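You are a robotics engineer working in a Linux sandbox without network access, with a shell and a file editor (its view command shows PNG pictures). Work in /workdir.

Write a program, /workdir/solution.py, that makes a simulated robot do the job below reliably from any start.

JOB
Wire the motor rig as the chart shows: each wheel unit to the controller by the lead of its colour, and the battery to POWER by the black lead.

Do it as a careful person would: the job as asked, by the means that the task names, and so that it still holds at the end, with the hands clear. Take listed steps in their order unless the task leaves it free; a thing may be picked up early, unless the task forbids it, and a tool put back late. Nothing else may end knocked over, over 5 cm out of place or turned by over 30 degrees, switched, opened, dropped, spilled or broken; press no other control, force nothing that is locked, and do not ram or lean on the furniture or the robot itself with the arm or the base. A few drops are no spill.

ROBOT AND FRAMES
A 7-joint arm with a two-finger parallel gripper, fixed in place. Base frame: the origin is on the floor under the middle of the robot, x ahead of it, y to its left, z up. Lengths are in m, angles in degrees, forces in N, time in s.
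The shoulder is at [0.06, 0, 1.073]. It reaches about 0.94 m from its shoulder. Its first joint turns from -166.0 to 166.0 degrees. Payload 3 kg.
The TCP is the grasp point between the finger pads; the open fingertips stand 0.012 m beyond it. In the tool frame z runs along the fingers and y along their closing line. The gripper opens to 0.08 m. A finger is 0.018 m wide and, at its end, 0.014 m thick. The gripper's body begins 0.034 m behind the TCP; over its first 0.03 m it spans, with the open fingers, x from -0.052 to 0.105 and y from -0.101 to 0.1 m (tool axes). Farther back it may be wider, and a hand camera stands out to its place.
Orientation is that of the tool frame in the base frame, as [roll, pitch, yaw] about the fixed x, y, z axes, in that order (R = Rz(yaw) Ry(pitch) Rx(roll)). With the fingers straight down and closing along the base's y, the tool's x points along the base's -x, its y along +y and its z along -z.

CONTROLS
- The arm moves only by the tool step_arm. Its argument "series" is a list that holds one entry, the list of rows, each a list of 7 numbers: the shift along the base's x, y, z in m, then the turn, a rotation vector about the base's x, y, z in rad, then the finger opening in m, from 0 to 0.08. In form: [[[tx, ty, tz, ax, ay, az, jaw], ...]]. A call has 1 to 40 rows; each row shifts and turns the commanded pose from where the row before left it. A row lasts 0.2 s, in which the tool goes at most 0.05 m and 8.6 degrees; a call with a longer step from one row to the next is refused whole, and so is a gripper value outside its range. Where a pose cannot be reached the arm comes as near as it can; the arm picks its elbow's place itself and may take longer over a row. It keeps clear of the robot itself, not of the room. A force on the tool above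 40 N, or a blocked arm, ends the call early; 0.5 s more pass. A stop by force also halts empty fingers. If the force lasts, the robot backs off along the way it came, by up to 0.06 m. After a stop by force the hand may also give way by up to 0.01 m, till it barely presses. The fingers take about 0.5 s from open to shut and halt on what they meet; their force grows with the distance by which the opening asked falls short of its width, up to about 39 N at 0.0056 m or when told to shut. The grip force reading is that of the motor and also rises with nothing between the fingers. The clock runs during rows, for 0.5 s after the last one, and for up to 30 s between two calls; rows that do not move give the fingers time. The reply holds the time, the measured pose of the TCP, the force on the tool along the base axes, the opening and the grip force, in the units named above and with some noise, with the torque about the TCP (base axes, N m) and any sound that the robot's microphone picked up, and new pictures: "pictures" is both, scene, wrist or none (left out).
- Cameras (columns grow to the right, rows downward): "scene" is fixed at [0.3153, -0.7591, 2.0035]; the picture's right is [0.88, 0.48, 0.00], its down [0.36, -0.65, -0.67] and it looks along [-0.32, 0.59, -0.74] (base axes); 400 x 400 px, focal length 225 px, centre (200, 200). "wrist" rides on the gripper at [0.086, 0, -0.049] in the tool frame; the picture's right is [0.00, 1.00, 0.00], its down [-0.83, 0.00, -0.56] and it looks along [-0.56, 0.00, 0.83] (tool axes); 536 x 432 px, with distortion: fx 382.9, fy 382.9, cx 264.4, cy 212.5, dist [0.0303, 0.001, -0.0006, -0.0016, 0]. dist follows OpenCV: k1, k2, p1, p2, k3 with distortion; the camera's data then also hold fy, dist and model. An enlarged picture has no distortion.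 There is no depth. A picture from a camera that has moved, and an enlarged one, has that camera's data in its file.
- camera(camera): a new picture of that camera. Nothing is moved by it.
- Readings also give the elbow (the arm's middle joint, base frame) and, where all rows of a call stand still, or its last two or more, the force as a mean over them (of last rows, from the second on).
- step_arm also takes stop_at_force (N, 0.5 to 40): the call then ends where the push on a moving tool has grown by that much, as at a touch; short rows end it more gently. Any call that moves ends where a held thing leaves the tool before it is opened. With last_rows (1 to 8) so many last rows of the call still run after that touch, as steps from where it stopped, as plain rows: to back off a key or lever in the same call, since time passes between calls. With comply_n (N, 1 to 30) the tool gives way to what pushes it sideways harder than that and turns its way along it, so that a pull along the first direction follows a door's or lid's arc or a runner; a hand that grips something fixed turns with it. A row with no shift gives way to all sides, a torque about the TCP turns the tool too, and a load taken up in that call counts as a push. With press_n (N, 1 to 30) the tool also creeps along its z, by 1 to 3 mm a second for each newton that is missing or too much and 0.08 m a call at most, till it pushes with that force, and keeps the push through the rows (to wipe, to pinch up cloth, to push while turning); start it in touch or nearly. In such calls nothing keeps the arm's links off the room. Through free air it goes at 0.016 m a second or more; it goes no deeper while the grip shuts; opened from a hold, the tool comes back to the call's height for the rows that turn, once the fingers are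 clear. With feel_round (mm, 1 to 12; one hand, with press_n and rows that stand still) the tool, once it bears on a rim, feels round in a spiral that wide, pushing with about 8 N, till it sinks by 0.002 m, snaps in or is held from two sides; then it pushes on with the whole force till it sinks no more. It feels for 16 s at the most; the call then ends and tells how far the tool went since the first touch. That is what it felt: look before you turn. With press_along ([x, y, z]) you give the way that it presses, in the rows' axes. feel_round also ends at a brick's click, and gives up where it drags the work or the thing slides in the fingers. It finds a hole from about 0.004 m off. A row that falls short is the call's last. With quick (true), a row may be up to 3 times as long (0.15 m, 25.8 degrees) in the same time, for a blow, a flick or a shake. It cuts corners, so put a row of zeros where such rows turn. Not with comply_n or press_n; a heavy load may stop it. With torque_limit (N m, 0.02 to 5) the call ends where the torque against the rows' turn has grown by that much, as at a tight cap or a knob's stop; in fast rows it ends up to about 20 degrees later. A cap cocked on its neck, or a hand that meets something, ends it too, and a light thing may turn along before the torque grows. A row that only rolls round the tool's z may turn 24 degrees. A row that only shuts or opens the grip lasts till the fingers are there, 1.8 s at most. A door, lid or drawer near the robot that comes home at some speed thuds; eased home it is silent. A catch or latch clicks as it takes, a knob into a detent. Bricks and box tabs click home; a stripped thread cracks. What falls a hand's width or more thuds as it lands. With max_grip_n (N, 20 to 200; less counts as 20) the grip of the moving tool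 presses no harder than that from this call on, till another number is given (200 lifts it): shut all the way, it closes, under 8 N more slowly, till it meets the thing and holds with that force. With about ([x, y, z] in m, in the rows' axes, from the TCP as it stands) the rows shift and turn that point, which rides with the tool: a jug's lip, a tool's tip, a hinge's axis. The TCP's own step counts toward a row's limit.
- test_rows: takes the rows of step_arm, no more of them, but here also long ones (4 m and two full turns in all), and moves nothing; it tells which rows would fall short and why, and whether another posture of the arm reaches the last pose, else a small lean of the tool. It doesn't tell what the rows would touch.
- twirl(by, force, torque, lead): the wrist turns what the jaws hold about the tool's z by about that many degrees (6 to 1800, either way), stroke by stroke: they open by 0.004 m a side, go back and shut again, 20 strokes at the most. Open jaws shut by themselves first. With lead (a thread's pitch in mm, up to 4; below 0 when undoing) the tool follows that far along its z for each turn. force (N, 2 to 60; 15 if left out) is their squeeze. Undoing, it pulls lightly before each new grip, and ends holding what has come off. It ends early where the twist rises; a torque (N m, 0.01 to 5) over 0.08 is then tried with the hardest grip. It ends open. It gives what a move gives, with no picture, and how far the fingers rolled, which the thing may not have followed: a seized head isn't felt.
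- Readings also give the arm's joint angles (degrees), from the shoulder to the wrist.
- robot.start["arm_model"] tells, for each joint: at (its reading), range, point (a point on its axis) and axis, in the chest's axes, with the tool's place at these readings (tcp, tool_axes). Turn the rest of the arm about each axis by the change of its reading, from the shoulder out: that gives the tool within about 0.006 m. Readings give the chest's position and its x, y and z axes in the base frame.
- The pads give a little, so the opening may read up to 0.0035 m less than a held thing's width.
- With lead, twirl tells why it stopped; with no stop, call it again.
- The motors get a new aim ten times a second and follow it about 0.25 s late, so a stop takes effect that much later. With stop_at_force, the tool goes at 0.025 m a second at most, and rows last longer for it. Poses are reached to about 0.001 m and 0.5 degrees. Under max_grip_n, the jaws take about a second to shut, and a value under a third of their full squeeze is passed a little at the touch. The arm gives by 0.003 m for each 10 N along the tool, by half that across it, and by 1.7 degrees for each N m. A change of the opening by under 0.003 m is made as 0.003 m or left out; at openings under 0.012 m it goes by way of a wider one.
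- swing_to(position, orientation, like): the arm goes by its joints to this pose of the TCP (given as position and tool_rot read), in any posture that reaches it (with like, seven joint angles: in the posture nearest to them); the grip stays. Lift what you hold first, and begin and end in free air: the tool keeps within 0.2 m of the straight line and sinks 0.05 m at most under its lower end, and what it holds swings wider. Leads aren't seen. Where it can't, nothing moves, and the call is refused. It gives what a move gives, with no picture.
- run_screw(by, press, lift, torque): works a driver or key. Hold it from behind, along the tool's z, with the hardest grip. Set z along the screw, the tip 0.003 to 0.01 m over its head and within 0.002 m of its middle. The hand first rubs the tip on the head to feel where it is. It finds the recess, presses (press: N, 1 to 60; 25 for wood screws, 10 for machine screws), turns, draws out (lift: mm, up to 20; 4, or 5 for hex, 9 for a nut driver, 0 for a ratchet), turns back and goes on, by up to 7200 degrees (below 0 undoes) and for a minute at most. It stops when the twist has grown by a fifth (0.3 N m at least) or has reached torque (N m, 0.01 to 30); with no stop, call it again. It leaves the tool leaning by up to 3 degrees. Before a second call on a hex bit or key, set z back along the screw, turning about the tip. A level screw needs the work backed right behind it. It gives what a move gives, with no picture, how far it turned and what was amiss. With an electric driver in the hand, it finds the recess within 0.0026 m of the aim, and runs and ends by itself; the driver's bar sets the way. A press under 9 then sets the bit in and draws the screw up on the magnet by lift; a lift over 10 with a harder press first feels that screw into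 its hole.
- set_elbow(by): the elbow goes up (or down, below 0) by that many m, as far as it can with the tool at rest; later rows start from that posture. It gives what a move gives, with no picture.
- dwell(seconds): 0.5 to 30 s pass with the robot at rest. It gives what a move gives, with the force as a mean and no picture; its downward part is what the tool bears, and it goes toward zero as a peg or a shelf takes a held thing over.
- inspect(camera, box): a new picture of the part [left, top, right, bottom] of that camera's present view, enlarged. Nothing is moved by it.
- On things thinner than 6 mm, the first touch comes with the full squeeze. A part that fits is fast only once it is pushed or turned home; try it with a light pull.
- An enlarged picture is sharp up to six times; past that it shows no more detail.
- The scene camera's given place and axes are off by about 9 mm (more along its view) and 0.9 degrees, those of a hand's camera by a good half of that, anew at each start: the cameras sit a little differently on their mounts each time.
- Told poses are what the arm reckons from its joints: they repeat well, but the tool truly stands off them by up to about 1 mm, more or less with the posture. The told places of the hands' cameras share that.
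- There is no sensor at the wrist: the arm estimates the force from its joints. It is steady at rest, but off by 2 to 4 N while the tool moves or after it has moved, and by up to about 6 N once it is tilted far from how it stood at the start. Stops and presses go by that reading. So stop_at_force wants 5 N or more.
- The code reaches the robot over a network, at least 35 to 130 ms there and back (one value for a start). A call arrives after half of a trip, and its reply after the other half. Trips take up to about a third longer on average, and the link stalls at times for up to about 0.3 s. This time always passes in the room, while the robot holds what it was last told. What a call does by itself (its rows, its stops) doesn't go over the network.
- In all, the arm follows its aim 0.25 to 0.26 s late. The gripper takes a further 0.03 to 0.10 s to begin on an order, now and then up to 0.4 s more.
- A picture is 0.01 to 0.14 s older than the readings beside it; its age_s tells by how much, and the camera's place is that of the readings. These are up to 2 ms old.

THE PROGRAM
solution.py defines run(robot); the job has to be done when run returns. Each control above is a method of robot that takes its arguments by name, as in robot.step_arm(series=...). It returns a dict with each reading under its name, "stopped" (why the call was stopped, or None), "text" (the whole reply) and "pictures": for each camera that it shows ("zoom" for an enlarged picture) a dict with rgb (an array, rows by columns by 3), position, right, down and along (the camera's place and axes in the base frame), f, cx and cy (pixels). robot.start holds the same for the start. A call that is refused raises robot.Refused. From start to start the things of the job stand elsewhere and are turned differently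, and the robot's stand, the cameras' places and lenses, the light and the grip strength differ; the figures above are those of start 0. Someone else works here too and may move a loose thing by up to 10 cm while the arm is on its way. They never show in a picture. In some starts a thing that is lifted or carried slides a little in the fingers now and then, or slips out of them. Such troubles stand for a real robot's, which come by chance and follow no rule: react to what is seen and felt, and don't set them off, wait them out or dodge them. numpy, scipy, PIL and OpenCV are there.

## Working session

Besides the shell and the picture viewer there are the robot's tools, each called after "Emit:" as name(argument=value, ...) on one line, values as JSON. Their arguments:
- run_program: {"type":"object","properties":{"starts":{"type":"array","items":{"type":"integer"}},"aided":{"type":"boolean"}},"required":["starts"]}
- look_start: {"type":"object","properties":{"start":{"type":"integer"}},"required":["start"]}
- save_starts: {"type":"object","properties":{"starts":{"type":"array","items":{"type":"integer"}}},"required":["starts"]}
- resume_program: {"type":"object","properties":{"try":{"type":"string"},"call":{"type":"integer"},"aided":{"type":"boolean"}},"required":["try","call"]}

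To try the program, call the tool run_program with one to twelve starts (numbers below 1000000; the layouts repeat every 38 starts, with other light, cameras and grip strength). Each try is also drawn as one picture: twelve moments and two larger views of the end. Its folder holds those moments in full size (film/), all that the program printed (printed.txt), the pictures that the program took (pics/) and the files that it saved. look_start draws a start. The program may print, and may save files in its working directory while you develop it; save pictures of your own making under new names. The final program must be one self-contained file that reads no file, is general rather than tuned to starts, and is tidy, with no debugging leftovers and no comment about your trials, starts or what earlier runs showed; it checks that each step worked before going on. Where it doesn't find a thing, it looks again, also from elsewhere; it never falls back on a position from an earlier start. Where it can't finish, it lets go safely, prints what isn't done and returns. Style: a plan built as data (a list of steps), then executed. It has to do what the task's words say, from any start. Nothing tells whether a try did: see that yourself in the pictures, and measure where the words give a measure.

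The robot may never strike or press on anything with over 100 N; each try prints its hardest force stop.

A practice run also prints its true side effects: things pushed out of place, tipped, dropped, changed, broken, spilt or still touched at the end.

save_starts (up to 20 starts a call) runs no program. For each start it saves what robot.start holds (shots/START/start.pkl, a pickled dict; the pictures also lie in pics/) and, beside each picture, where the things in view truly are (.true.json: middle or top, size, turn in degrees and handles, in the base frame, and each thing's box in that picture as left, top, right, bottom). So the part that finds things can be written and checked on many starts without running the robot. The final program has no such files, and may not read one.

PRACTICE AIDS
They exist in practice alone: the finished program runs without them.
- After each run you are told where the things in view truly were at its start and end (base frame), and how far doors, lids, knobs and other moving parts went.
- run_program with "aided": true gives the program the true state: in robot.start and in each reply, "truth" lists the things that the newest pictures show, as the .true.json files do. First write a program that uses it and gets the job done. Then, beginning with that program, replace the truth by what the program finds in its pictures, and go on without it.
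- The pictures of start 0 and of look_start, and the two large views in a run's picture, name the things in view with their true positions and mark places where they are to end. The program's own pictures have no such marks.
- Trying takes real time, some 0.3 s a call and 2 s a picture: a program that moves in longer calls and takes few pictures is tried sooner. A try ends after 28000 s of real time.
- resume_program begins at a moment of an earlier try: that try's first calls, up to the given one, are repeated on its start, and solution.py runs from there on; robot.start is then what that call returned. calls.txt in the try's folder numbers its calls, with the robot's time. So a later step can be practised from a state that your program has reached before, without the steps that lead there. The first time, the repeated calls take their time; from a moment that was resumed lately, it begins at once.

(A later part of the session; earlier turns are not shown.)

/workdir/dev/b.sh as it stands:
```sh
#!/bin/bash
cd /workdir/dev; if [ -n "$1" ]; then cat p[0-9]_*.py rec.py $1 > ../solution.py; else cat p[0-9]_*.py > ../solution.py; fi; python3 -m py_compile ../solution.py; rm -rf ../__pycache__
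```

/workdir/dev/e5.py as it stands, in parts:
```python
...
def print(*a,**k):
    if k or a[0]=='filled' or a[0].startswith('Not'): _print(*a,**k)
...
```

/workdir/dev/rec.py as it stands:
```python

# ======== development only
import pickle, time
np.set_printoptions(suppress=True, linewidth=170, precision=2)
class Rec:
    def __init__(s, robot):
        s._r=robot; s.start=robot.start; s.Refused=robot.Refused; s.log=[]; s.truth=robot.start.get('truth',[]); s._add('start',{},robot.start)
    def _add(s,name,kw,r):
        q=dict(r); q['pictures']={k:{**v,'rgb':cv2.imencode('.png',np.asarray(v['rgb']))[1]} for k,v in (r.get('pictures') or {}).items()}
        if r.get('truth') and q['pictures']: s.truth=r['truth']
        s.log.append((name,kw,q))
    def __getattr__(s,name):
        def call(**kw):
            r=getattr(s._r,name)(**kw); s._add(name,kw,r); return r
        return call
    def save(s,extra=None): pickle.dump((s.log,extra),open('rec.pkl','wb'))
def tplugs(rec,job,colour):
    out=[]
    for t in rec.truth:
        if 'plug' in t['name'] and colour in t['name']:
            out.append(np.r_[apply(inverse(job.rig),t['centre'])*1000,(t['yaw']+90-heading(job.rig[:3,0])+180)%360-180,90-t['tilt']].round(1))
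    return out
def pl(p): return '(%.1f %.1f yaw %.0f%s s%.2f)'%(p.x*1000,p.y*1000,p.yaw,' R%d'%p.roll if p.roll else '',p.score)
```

View /workdir/pics/m.png

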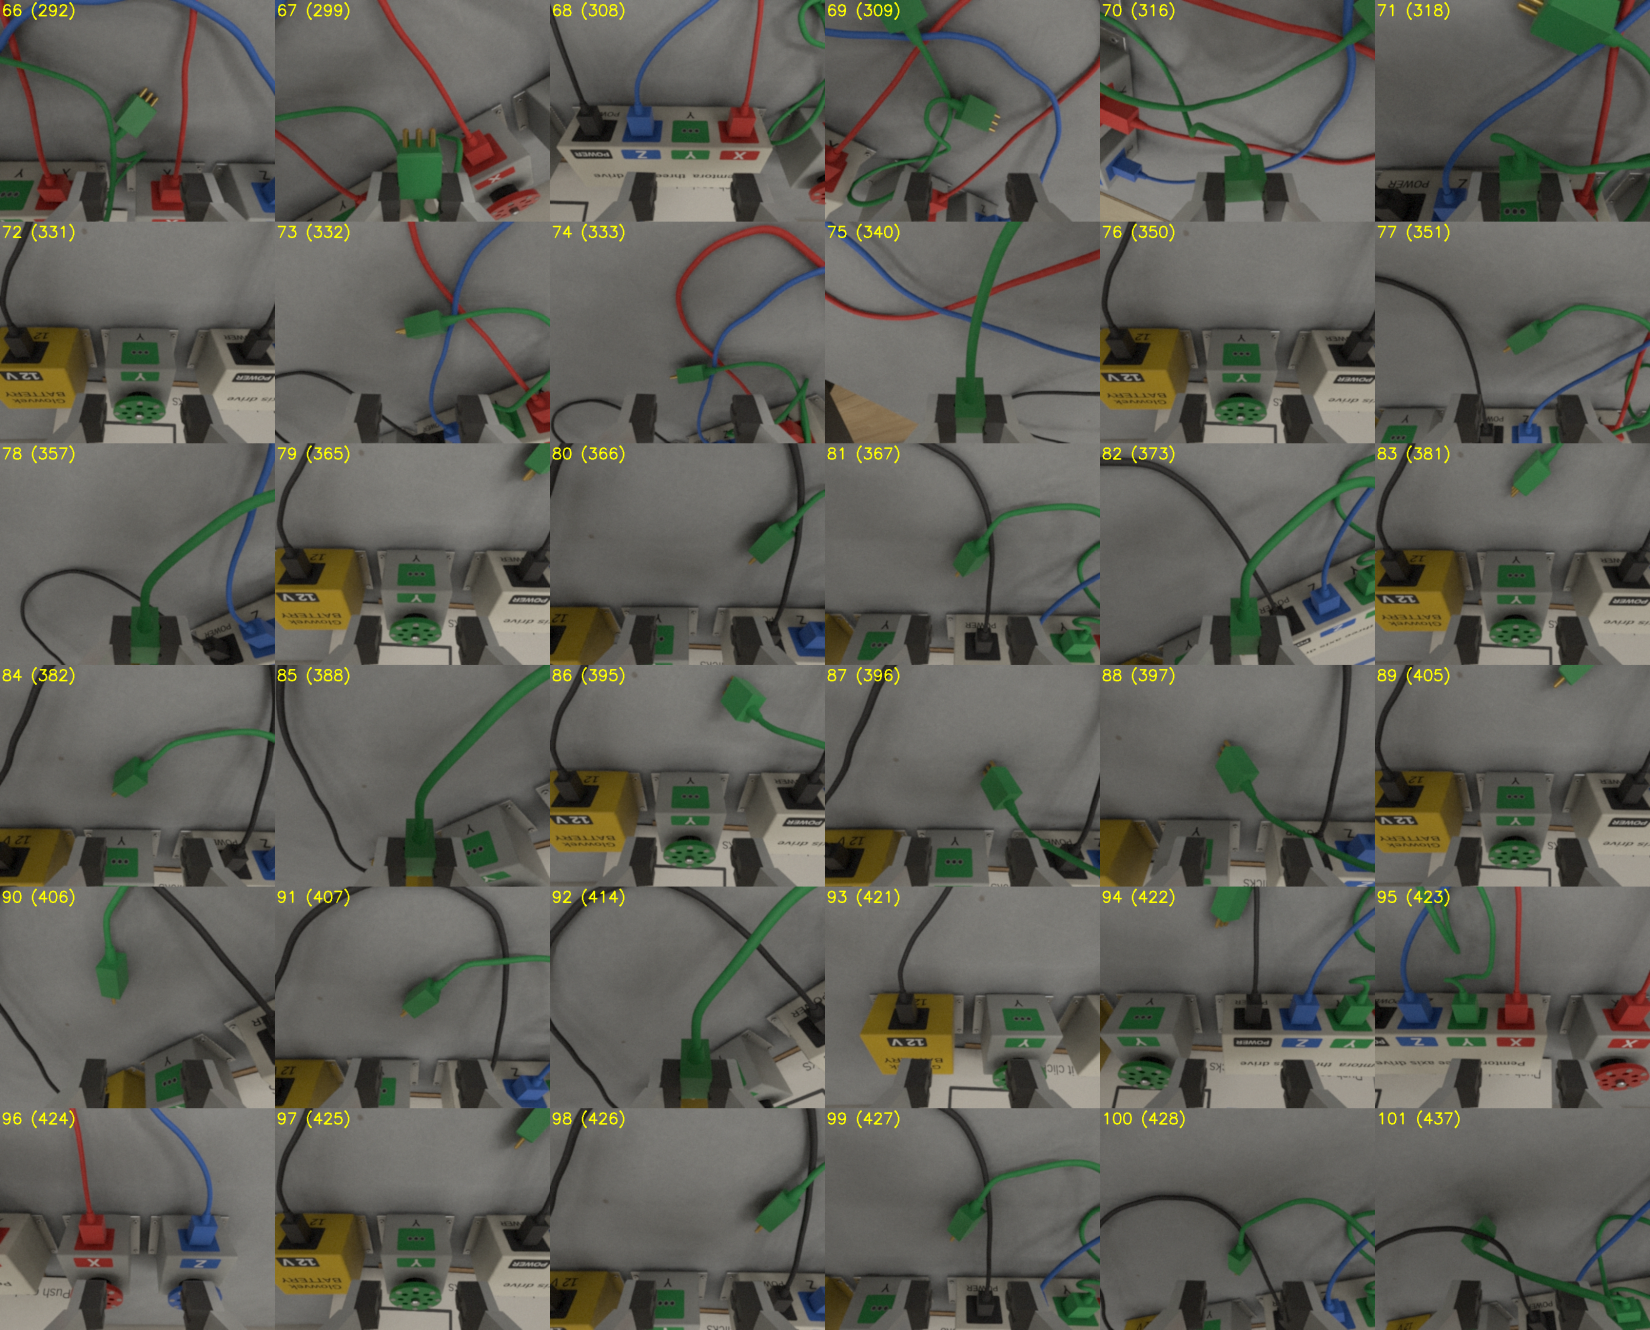

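```bash
cd /workdir/dev; bash b.sh; mkdir -p v5; cp p[0-9]_*.py ../solution.py v5/; diff v4/solution.py ../solution.py | head -30; awk 'length>120' ../solution.py | wc -l
```

```text
710,712c710,716
<         """Whether another lead lies over the plug, or a coloured one across the fingers."""
<         pad = grid([9], np.arange(2, 11), np.arange(-8, 5)) * MM + [0, BODY_WIDTH[self.colour] / 2, 0]
<         coloured = np.max([view.colours[colour] for colour in COLOURS[:3]], axis=0).astype(np.float32)
---
>         """Whether another lead lies over the plug or along its seams with the pads, or any lead across the pads."""
>         def on_pads(colours, ys, zs):
>             points = grid([9], ys, zs) * MM + [0, BODY_WIDTH[self.colour] / 2, 0]
>             mask = np.max([view.colours[colour] for colour in colours], axis=0).astype(np.float32)
>             return sample(mask, view.project(view.tool, np.r_[points, points * [1, -1, 1]])).mean() > 0.05
> 
>         bright = set(COLOURS) - {"black"}
714c718,719
<                 or sample(coloured, view.project(view.tool, np.r_[pad, pad * [1, -1, 1]])).mean() > 0.05)
---
>                 or on_pads(bright - {self.colour}, range(-2, 3), range(-5, 5))
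>                 or on_pads(bright, range(2, 11), range(-8, 5)))
0
```

Emit:
run_program(starts=[121605,140605,144405,271828,314159,161803,577215,693147,141421,732050,236067,645751])

```text
start 121605: the program ran to its end; ended at 420 s after 206 calls; force stops 0; side effects: none; picture: runs/042_start121605/film.png
truly, at the start (base frame, m): red motor lead middle [0.262, 0.408, 0.743]; red motor plug middle [0.336, 0.52, 0.747], turned -56.0 degrees; red motor plug middle [0.393, 0.437, 0.747], turned -56.0 degrees; green motor lead middle [0.383, 0.348, 0.743]; green motor plug middle [0.452, 0.466, 0.747], turned -56.0 degrees; green motor plug middle [0.508, 0.384, 0.747], turned -56.0 degrees; blue motor lead middle [0.171, 0.502, 0.743]; blue motor plug middle [0.17, 0.635, 0.747], turned -21.0 degrees; blue motor plug middle [0.263, 0.599, 0.747], turned -21.0 degrees; black power lead middle [0.53, 0.227, 0.743]; black power plug middle [0.64, 0.303, 0.747], turned -78.0 degrees; black power plug middle [0.662, 0.205, 0.747], turned -78.0 degrees
truly, at the end (base frame, m): red motor lead middle [0.341, 0.485, 0.76]; red motor plug middle [0.352, 0.628, 0.78], turned -45.0 degrees; red motor plug middle [0.427, 0.553, 0.78], turned -45.0 degrees; green motor lead middle [0.442, 0.377, 0.758]; green motor plug middle [0.46, 0.521, 0.78], turned -45.0 degrees; green motor plug middle [0.6, 0.381, 0.78], turned -45.0 degrees; blue motor lead middle [0.318, 0.522, 0.764]; blue motor plug middle [0.282, 0.699, 0.78], turned -45.0 degrees; blue motor plug middle [0.492, 0.488, 0.78], turned -45.0 degrees; black power lead middle [0.519, 0.3, 0.759]; black power plug middle [0.525, 0.456, 0.78], turned -45.0 degrees; black power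 plug middle [0.678, 0.303, 0.78], turned -45.0 degrees
connect the red lead to the controller: the plug has to be freed from another lead first
The rig is wired.

start 140605: the program ran to its end; ended at 418 s after 204 calls; force stops 0; side effects: none; picture: runs/042_start140605/film.png
truly, at the start (base frame, m): red motor lead middle [0.262, 0.408, 0.743]; red motor plug middle [0.393, 0.437, 0.747], turned -56.0 degrees; green motor lead middle [0.383, 0.348, 0.743]; green motor plug middle [0.452, 0.466, 0.747], turned -56.0 degrees; green motor plug middle [0.509, 0.383, 0.747], turned -56.0 degrees; blue motor lead middle [0.171, 0.502, 0.743]; black power lead middle [0.53, 0.227, 0.743]; black power plug middle [0.64, 0.303, 0.747], turned -78.0 degrees; black power plug middle [0.662, 0.205, 0.747], turned -78.0 degrees
truly, at the end (base frame, m): red motor lead middle [0.341, 0.485, 0.76]; red motor plug middle [0.352, 0.628, 0.78], turned -45.0 degrees; red motor plug middle [0.427, 0.553, 0.78], turned -45.0 degrees; green motor lead middle [0.442, 0.376, 0.758]; green motor plug middle [0.46, 0.521, 0.78], turned -45.0 degrees; green motor plug middle [0.6, 0.381, 0.78], turned -45.0 degrees; blue motor lead middle [0.318, 0.522, 0.764]; blue motor plug middle [0.282, 0.699, 0.78], turned -45.0 degrees; blue motor plug middle [0.492, 0.488, 0.78], turned -45.0 degrees; black power lead middle [0.52, 0.3, 0.759]; black power plug middle [0.525, 0.456, 0.78], turned -45.0 degrees; black power plug middle [0.678, 0.303, 0.78], turned -45.0 degrees
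connect the red lead to the controller: the plug has to be freed from another lead first
The rig is wired.

start 144405: the program ran to its end; ended at 438 s after 209 calls; force stops 0; side effects: none; picture: runs/042_start144405/film.png
truly, at the start (base frame, m): red motor lead middle [0.262, 0.408, 0.743]; green motor lead middle [0.383, 0.348, 0.743]; green motor plug middle [0.508, 0.384, 0.747], turned -56.0 degrees; blue motor lead middle [0.171, 0.502, 0.743]; black power lead middle [0.53, 0.227, 0.743]; black power plug middle [0.64, 0.303, 0.747], turned -78.0 degrees; black power plug middle [0.662, 0.205, 0.747], turned -78.0 degrees
truly, at the end (base frame, m): red motor lead middle [0.342, 0.485, 0.76]; red motor plug middle [0.352, 0.628, 0.78], turned -45.0 degrees; red motor plug middle [0.427, 0.553, 0.78], turned -45.0 degrees; green motor lead middle [0.442, 0.376, 0.758]; green motor plug middle [0.46, 0.521, 0.78], turned -45.0 degrees; green motor plug middle [0.6, 0.381, 0.78], turned -45.0 degrees; blue motor lead middle [0.318, 0.522, 0.764]; blue motor plug middle [0.282, 0.699, 0.78], turned -45.0 degrees; blue motor plug middle [0.492, 0.488, 0.78], turned -45.0 degrees; black power lead middle [0.519, 0.3, 0.759]; black power plug middle [0.525, 0.456, 0.78], turned -45.0 degrees; black power plug middle [0.678, 0.303, 0.78], turned -45.0 degrees
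connect the red lead to the controller: the plug has to be freed from another lead first
The rig is wired.

start 271828: the program ran to its end; ended at 385 s after 192 calls; force stops 0; side effects: none; picture: runs/042_start271828/film.png
truly, at the start (base frame, m): red motor lead middle [0.338, 0.497, 0.743]; red motor plug middle [0.381, 0.623, 0.747], turned -41.0 degrees; red motor plug middle [0.457, 0.558, 0.747], turned -41.0 degrees; green motor lead middle [0.412, 0.393, 0.743]; green motor plug middle [0.496, 0.496, 0.747], turned -61.0 degrees; green motor plug middle [0.545, 0.408, 0.747], turned -61.0 degrees; blue motor lead middle [0.199, 0.567, 0.743]; blue motor plug middle [0.236, 0.695, 0.747], turned -38.0 degrees; blue motor plug middle [0.315, 0.634, 0.747], turned -38.0 degrees; black power lead middle [0.604, 0.289, 0.743]; black power plug middle [0.645, 0.416, 0.747], turned -40.0 degrees; black power plug middle [0.722, 0.352, 0.747], turned -40.0 degrees
truly, at the end (base frame, m): red motor lead middle [0.379, 0.572, 0.758]; red motor plug middle [0.423, 0.699, 0.78], turned -45.0 degrees; red motor plug middle [0.498, 0.624, 0.78], turned -45.0 degrees; green motor lead middle [0.517, 0.442, 0.758]; green motor plug middle [0.531, 0.592, 0.78], turned -45.0 degrees; green motor plug middle [0.671, 0.451, 0.78], turned -45.0 degrees; blue motor lead middle [0.388, 0.593, 0.764]; blue motor plug middle [0.352, 0.77, 0.78], turned -45.0 degrees; blue motor plug middle [0.563, 0.559, 0.78], turned -45.0 degrees; black power lead middle [0.59, 0.371, 0.759]; black power plug middle [0.596, 0.527, 0.78], turned -45.0 degrees; black power plug middle [0.749, 0.374, 0.78], turned -45.0 degrees
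The rig is wired.

start 314159: the program ran to its end; ended at 355 s after 184 calls; force stops 0; side effects: none; picture: runs/042_start314159/film.png
truly, at the start (base frame, m): red motor lead middle [0.18, 0.548, 0.744]; red motor plug middle [0.289, 0.639, 0.747], turned -84.0 degrees; red motor plug middle [0.3, 0.539, 0.747], turned -84.0 degrees; green motor lead middle [0.35, 0.383, 0.743]; green motor plug middle [0.402, 0.506, 0.747], turned -45.0 degrees; green motor plug middle [0.473, 0.435, 0.747], turned -45.0 degrees; blue motor lead middle [0.092, 0.48, 0.741]; blue motor plug middle [0.151, 0.6, 0.747], turned -48.0 degrees; blue motor plug middle [0.218, 0.525, 0.747], turned -48.0 degrees; black power lead middle [0.4, 0.254, 0.743]; black power plug middle [0.466, 0.37, 0.747], turned -52.0 degrees; black power plug middle [0.528, 0.292, 0.747], turned -52.0 degrees
truly, at the end (base frame, m): red motor lead middle [0.262, 0.558, 0.759]; red motor plug middle [0.281, 0.699, 0.78], turned -45.0 degrees; red motor plug middle [0.356, 0.624, 0.78], turned -45.0 degrees; green motor lead middle [0.376, 0.441, 0.757]; green motor plug middle [0.389, 0.592, 0.78], turned -45.0 degrees; green motor plug middle [0.529, 0.452, 0.78], turned -45.0 degrees; blue motor lead middle [0.246, 0.595, 0.76]; blue motor plug middle [0.211, 0.77, 0.78], turned -45.0 degrees; blue motor plug middle [0.422, 0.559, 0.78], turned -45.0 degrees; black power lead middle [0.448, 0.371, 0.759]; black power plug middle [0.454, 0.527, 0.78], turned -45.0 degrees; black power plug middle [0.607, 0.374, 0.78], turned -45.0 degrees
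The rig is wired.

start 161803: the program ran to its end; ended at 355 s after 181 calls; force stops 0; side effects: none; picture: runs/042_start161803/film.png
truly, at the start (base frame, m): red motor lead middle [0.321, 0.519, 0.743]; red motor plug middle [0.4, 0.627, 0.747], turned -58.0 degrees; red motor plug middle [0.453, 0.543, 0.747], turned -58.0 degrees; green motor lead middle [0.501, 0.368, 0.743]; green motor plug middle [0.532, 0.498, 0.747], turned -35.0 degrees; blue motor lead middle [0.183, 0.665, 0.743]; blue motor plug middle [0.283, 0.754, 0.747], turned -70.0 degrees; blue motor plug middle [0.316, 0.659, 0.747], turned -70.0 degrees; black power lead middle [0.509, 0.271, 0.744]
truly, at the end (base frame, m): red motor lead middle [0.381, 0.57, 0.758]; red motor plug middle [0.423, 0.699, 0.78], turned -45.0 degrees; red motor plug middle [0.498, 0.624, 0.78], turned -45.0 degrees; green motor lead middle [0.517, 0.442, 0.758]; green motor plug middle [0.53, 0.592, 0.78], turned -45.0 degrees; green motor plug middle [0.67, 0.452, 0.78], turned -45.0 degrees; blue motor lead middle [0.387, 0.594, 0.764]; blue motor plug middle [0.352, 0.77, 0.78], turned -45.0 degrees; blue motor plug middle [0.563, 0.559, 0.78], turned -45.0 degrees; black power lead middle [0.59, 0.371, 0.759]; black power plug middle [0.596, 0.527, 0.78], turned -45.0 degrees; black power plug middle [0.748, 0.374, 0.78], turned -45.0 degrees
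The rig is wired.

start 577215: the program ran to its end; ended at 347 s after 181 calls; force stops 0; side effects: none; picture: runs/042_start577215/film.png
truly, at the start (base frame, m): red motor lead middle [0.307, 0.411, 0.743]; red motor plug middle [0.383, 0.521, 0.747], turned -57.0 degrees; red motor plug middle [0.438, 0.438, 0.747], turned -57.0 degrees; green motor lead middle [0.451, 0.243, 0.744]; green motor plug middle [0.49, 0.376, 0.747], turned -35.0 degrees; green motor plug middle [0.564, 0.305, 0.747], turned -35.0 degrees; black power lead middle [0.517, 0.243, 0.743]; black power plug middle [0.553, 0.371, 0.747], turned -37.0 degrees; black power plug middle [0.633, 0.31, 0.747], turned -38.0 degrees; wiring chart middle [0.707, 0.602, 0.873], turned -49.0 degrees
truly, at the end (base frame, m): red motor lead middle [0.337, 0.472, 0.757]; red motor plug middle [0.388, 0.593, 0.78], turned -45.0 degrees; red motor plug middle [0.463, 0.518, 0.78], turned -45.0 degrees; green motor lead middle [0.482, 0.335, 0.758]; green motor plug middle [0.495, 0.486, 0.78], turned -45.0 degrees; green motor plug middle [0.635, 0.346, 0.78], turned -45.0 degrees; blue motor lead middle [0.352, 0.487, 0.764]; blue motor plug middle [0.317, 0.664, 0.78], turned -45.0 degrees; blue motor plug middle [0.528, 0.453, 0.78], turned -45.0 degrees; black power lead middle [0.555, 0.265, 0.758]; black power plug middle [0.56, 0.421, 0.78], turned -45.0 degrees; black power plug middle [0.713, 0.268, 0.78], turned -45.0 degrees
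The rig is wired.

start 693147: the program ran to its end; ended at 396 s after 188 calls; force stops 0; side effects: none; picture: runs/042_start693147/film.png
truly, at the start (base frame, m): red motor lead middle [0.308, 0.384, 0.743]; red motor plug middle [0.372, 0.501, 0.747], turned -51.0 degrees; red motor plug middle [0.435, 0.424, 0.747], turned -51.0 degrees; green motor lead middle [0.343, 0.346, 0.744]; green motor plug middle [0.399, 0.467, 0.747], turned -47.0 degrees; green motor plug middle [0.468, 0.394, 0.747], turned -47.0 degrees; blue motor lead middle [0.08, 0.488, 0.741]; blue motor plug middle [0.131, 0.612, 0.747], turned -44.0 degrees; blue motor plug middle [0.202, 0.542, 0.747], turned -44.0 degrees; black power lead middle [0.404, 0.191, 0.742]
truly, at the end (base frame, m): red motor lead middle [0.284, 0.529, 0.758]; red motor plug middle [0.317, 0.664, 0.78], turned -45.0 degrees; red motor plug middle [0.392, 0.589, 0.78], turned -45.0 degrees; green motor lead middle [0.397, 0.433, 0.76]; green motor plug middle [0.424, 0.556, 0.78], turned -45.0 degrees; green motor plug middle [0.564, 0.416, 0.78], turned -45.0 degrees; blue motor lead middle [0.283, 0.557, 0.763]; blue motor plug middle [0.246, 0.734, 0.78], turned -45.0 degrees; blue motor plug middle [0.457, 0.524, 0.78], turned -45.0 degrees; black power lead middle [0.484, 0.336, 0.759]; black power plug middle [0.49, 0.491, 0.78], turned -45.0 degrees; black power plug middle [0.642, 0.339, 0.78], turned -45.0 degrees
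The rig is wired.

start 141421: the program ran to its end; ended at 382 s after 195 calls; force stops 0; side effects: none; picture: runs/042_start141421/film.png
truly, at the start (base frame, m): green motor lead middle [0.337, 0.286, 0.745]; green motor plug middle [0.374, 0.41, 0.747], turned -34.0 degrees; green motor plug middle [0.456, 0.354, 0.747], turned -49.0 degrees; blue motor lead middle [0.033, 0.517, 0.743]; black power lead middle [0.359, 0.296, 0.743]; black power plug middle [0.427, 0.408, 0.747], turned -51.0 degrees; black power plug middle [0.489, 0.33, 0.747], turned -49.0 degrees
truly, at the end (base frame, m): red motor lead middle [0.232, 0.506, 0.757]; red motor plug middle [0.282, 0.628, 0.78], turned -45.0 degrees; red motor plug middle [0.356, 0.553, 0.78], turned -45.0 degrees; green motor lead middle [0.376, 0.371, 0.758]; green motor plug middle [0.389, 0.521, 0.78], turned -45.0 degrees; green motor plug middle [0.529, 0.381, 0.78], turned -45.0 degrees; blue motor lead middle [0.245, 0.523, 0.764]; blue motor plug middle [0.211, 0.699, 0.78], turned -45.0 degrees; blue motor plug middle [0.422, 0.488, 0.78], turned -45.0 degrees; black power lead middle [0.451, 0.298, 0.758]; black power plug middle [0.454, 0.456, 0.78], turned -45.0 degrees; black power plug middle [0.607, 0.303, 0.78], turned -45.0 degrees
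The rig is wired.

start 732050: the program ran to its end; ended at 357 s after 181 calls; force stops 0; side effects: none; picture: runs/042_start732050/film.png
truly, at the start (base frame, m): red motor lead middle [0.243, 0.44, 0.743]; red motor plug middle [0.305, 0.559, 0.747], turned -50.0 degrees; red motor plug middle [0.37, 0.483, 0.747], turned -50.0 degrees; green motor lead middle [0.34, 0.285, 0.743]; green motor plug middle [0.37, 0.415, 0.747], turned -35.0 degrees; green motor plug middle [0.452, 0.358, 0.747], turned -35.0 degrees; blue motor lead middle [0.019, 0.46, 0.74]; blue motor plug middle [0.096, 0.569, 0.747], turned -57.0 degrees; blue motor plug middle [0.15, 0.485, 0.747], turned -57.0 degrees; black power lead middle [0.287, 0.177, 0.737]; black power plug middle [0.353, 0.293, 0.747], turned -52.0 degrees; black power plug middle [0.415, 0.214, 0.747], turned -51.0 degrees
truly, at the end (base frame, m): red motor lead middle [0.24, 0.5, 0.758]; red motor plug middle [0.282, 0.628, 0.78], turned -45.0 degrees; red motor plug middle [0.357, 0.553, 0.78], turned -45.0 degrees; green motor lead middle [0.376, 0.371, 0.758]; green motor plug middle [0.389, 0.521, 0.78], turned -45.0 degrees; green motor plug middle [0.529, 0.381, 0.78], turned -45.0 degrees; blue motor lead middle [0.245, 0.523, 0.764]; blue motor plug middle [0.211, 0.699, 0.78], turned -45.0 degrees; blue motor plug middle [0.422, 0.488, 0.78], turned -45.0 degrees; black power lead middle [0.451, 0.298, 0.759]; black power plug middle [0.455, 0.456, 0.78], turned -45.0 degrees; black power plug middle [0.607, 0.303, 0.78], turned -45.0 degrees
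The rig is wired.

start 236067: the program ran to its end; ended at 408 s after 193 calls; force stops 0; side effects: none; picture: runs/042_start236067/film.png
truly, at the start (base frame, m): red motor lead middle [0.469, 0.302, 0.743]; green motor lead middle [0.571, 0.335, 0.743]; blue motor lead middle [0.281, 0.484, 0.743]; black power lead middle [0.59, 0.119, 0.741]; black power plug middle [0.614, 0.25, 0.747], turned -32.0 degrees; black power plug middle [0.698, 0.197, 0.747], turned -32.0 degrees
truly, at the end (base frame, m): red motor lead middle [0.448, 0.502, 0.757]; red motor plug middle [0.493, 0.628, 0.779], turned -45.0 degrees; red motor plug middle [0.569, 0.554, 0.78], turned -45.0 degrees; green motor lead middle [0.588, 0.371, 0.758]; green motor plug middle [0.601, 0.521, 0.78], turned -45.0 degrees; green motor plug middle [0.741, 0.381, 0.78], turned -45.0 degrees; blue motor lead middle [0.459, 0.524, 0.76]; blue motor plug middle [0.423, 0.699, 0.78], turned -45.0 degrees; blue motor plug middle [0.634, 0.489, 0.78], turned -45.0 degrees; black power lead middle [0.66, 0.301, 0.759]; black power plug middle [0.666, 0.456, 0.78], turned -45.0 degrees; black power plug middle [0.819, 0.303, 0.78], turned -45.0 degrees
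The rig is wired.

start 645751: the program ran to its end; ended at 372 s after 182 calls; force stops 1, the hardest at 40 N; side effects: none; picture: runs/042_start645751/film.png
truly, at the start (base frame, m): red motor lead middle [0.317, 0.479, 0.743]; green motor lead middle [0.406, 0.327, 0.743]; green motor plug middle [0.539, 0.313, 0.747], turned -74.0 degrees; blue motor lead middle [0.193, 0.638, 0.743]; black power lead middle [0.6, 0.14, 0.743]; black power plug middle [0.642, 0.267, 0.747], turned -40.0 degrees; black power plug middle [0.719, 0.203, 0.747], turned -40.0 degrees
truly, at the end (base frame, m): red motor lead middle [0.378, 0.502, 0.757]; red motor plug middle [0.423, 0.628, 0.78], turned -45.0 degrees; red motor plug middle [0.498, 0.553, 0.78], turned -45.0 degrees; green motor lead middle [0.517, 0.37, 0.758]; green motor plug middle [0.531, 0.521, 0.78], turned -45.0 degrees; green motor plug middle [0.671, 0.381, 0.78], turned -45.0 degrees; blue motor lead middle [0.387, 0.522, 0.764]; blue motor plug middle [0.352, 0.699, 0.78], turned -45.0 degrees; blue motor plug middle [0.563, 0.488, 0.78], turned -45.0 degrees; black power lead middle [0.59, 0.3, 0.759]; black power plug middle [0.596, 0.456, 0.78], turned -45.0 degrees; black power plug middle [0.749, 0.303, 0.78], turned -45.0 degrees
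The rig is wired.
```

```bash
cd /workdir; python3 - <<'E'
for r in ('042_start645751','035_start49417'):
    L=[l.split() for l in open(f'runs/{r}/calls.txt')]
    t=[0]+[float(l[1]) for l in L]
    print(r,[l for l in L if len(l)>4])
    for i,l in enumerate(L):
        if l[3]=='inspect': print(l[0],[round(t[k+1]-t[k],1) for k in range(i+1,min(i+14,len(L)))])
E
```

```text
042_start645751 []
18 [3.0, 1.2, 1.0, 2.0, 1.6, 1.6, 1.6, 1.4, 1.0, 1.2, 2.3, 1.6, 2.5]
39 [2.8, 1.2, 1.1, 1.9, 1.7, 1.6, 1.4, 1.4, 1.0, 1.6, 2.2, 2.2, 1.7]
60 [2.8, 1.2, 1.0, 2.0, 1.7, 1.6, 1.6, 1.4, 1.2, 1.4, 2.3, 2.2, 3.7]
81 [2.8, 1.2, 1.0, 2.1, 1.5, 1.7, 1.6, 1.4, 1.0, 1.7, 2.3, 1.8, 2.1]
102 [2.8, 1.2, 1.0, 2.0, 1.6, 1.6, 1.6, 1.5, 1.0, 1.2, 2.2, 2.6, 3.6]
123 [2.8, 1.2, 1.0, 2.0, 1.6, 1.6, 1.6, 1.5, 1.3, 1.2, 1.3, 2.2, 3.8]
145 [2.8, 1.3, 1.0, 2.0, 1.6, 1.6, 1.4, 1.4, 1.2, 1.4, 2.3, 2.8, 7.3]
166 [2.7, 1.2, 1.0, 2.0, 1.6, 1.6, 1.6, 1.5, 1.0, 1.6, 2.1, 3.6, 1.8]
035_start49417 []
18 [2.9, 1.2, 0.9, 2.0, 1.5, 1.6, 1.6, 1.3, 1.0, 1.1, 2.2, 1.6, 2.3]
39 [2.8, 1.2, 1.0, 1.9, 1.6, 1.5, 1.6, 1.3, 1.0, 1.0, 2.2, 2.1, 3.4]
60 [2.8, 1.2, 0.9, 2.0, 1.5, 1.6, 1.6, 1.3, 1.2, 1.1, 2.3, 2.1, 2.9]
81 [2.7, 1.2, 0.9, 2.0, 1.5, 1.6, 1.6, 1.3, 1.2, 1.1, 2.2, 1.8, 3.4]
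102 [2.8, 1.2, 0.9, 2.0, 1.5, 1.6, 1.5, 1.4, 1.0, 1.5, 2.3, 2.5, 3.4]
123 [2.9, 1.1, 1.0, 1.9, 1.6, 1.6, 1.5, 1.4, 1.3, 1.2, 1.2, 2.2, 3.7]
145 [2.8, 1.1, 1.0, 1.9, 1.6, 1.6, 1.5, 1.4, 0.9, 1.0, 2.2, 2.8, 4.5]
166 [2.8, 1.2, 0.9, 2.0, 1.5, 1.6, 1.5, 1.4, 1.0, 1.1, 2.1, 3.6, 1.7]
```

View /workdir/runs/042_start645751/film.png

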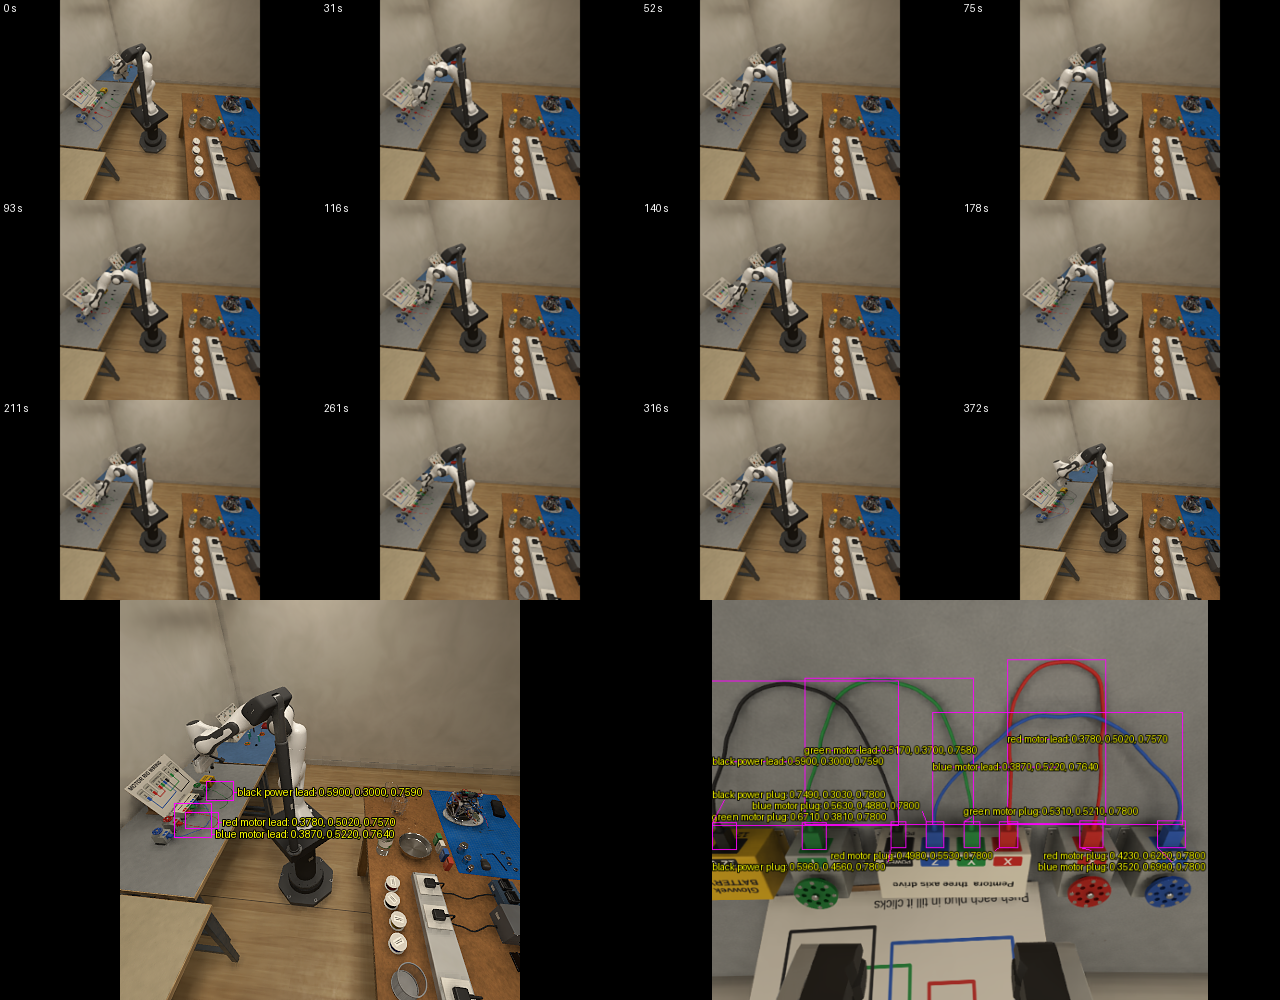

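```bash
cd /workdir; cmp solution.py dev/v5/solution.py && printf 'def run(robot):\n    print(robot.start["stopped"], robot.start["contact_force"], robot.start.get("heard"), robot.start["position"])\n' > solution.py
```

```text
(no output)
```

Emit:
resume_program(try="042_start645751", call=152)

```text
start 645751: the program ran to its end; ended at 312 s after 0 calls; force stops 0; side effects: mr blue lead b is still touched; picture: runs/043_start645751/film.png
truly, at the start (base frame, m): red motor lead middle [0.317, 0.479, 0.743]; green motor lead middle [0.406, 0.327, 0.743]; green motor plug middle [0.539, 0.313, 0.747], turned -74.0 degrees; blue motor lead middle [0.193, 0.638, 0.743]; black power lead middle [0.6, 0.14, 0.743]; black power plug middle [0.642, 0.267, 0.747], turned -40.0 degrees; black power plug middle [0.719, 0.203, 0.747], turned -40.0 degrees
truly, at the end (base frame, m): red motor lead middle [0.378, 0.502, 0.757]; green motor lead middle [0.517, 0.37, 0.758]; green motor plug middle [0.531, 0.521, 0.78], turned -45.0 degrees; blue motor lead middle [0.386, 0.527, 0.756]; blue motor plug middle [0.563, 0.488, 0.78], turned -45.0 degrees; black power lead middle [0.59, 0.3, 0.759]; black power plug middle [0.596, 0.456, 0.78], turned -45.0 degrees; wiring chart middle [0.761, 0.616, 0.873], turned -41.0 degrees
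None [-7.1, -7.7, 5.9] None [0.5618, 0.4883, 0.7897]
```

```bash
cd /workdir; cp dev/v5/solution.py solution.py; wc -l solution.py
```

```text
1488 solution.py
```

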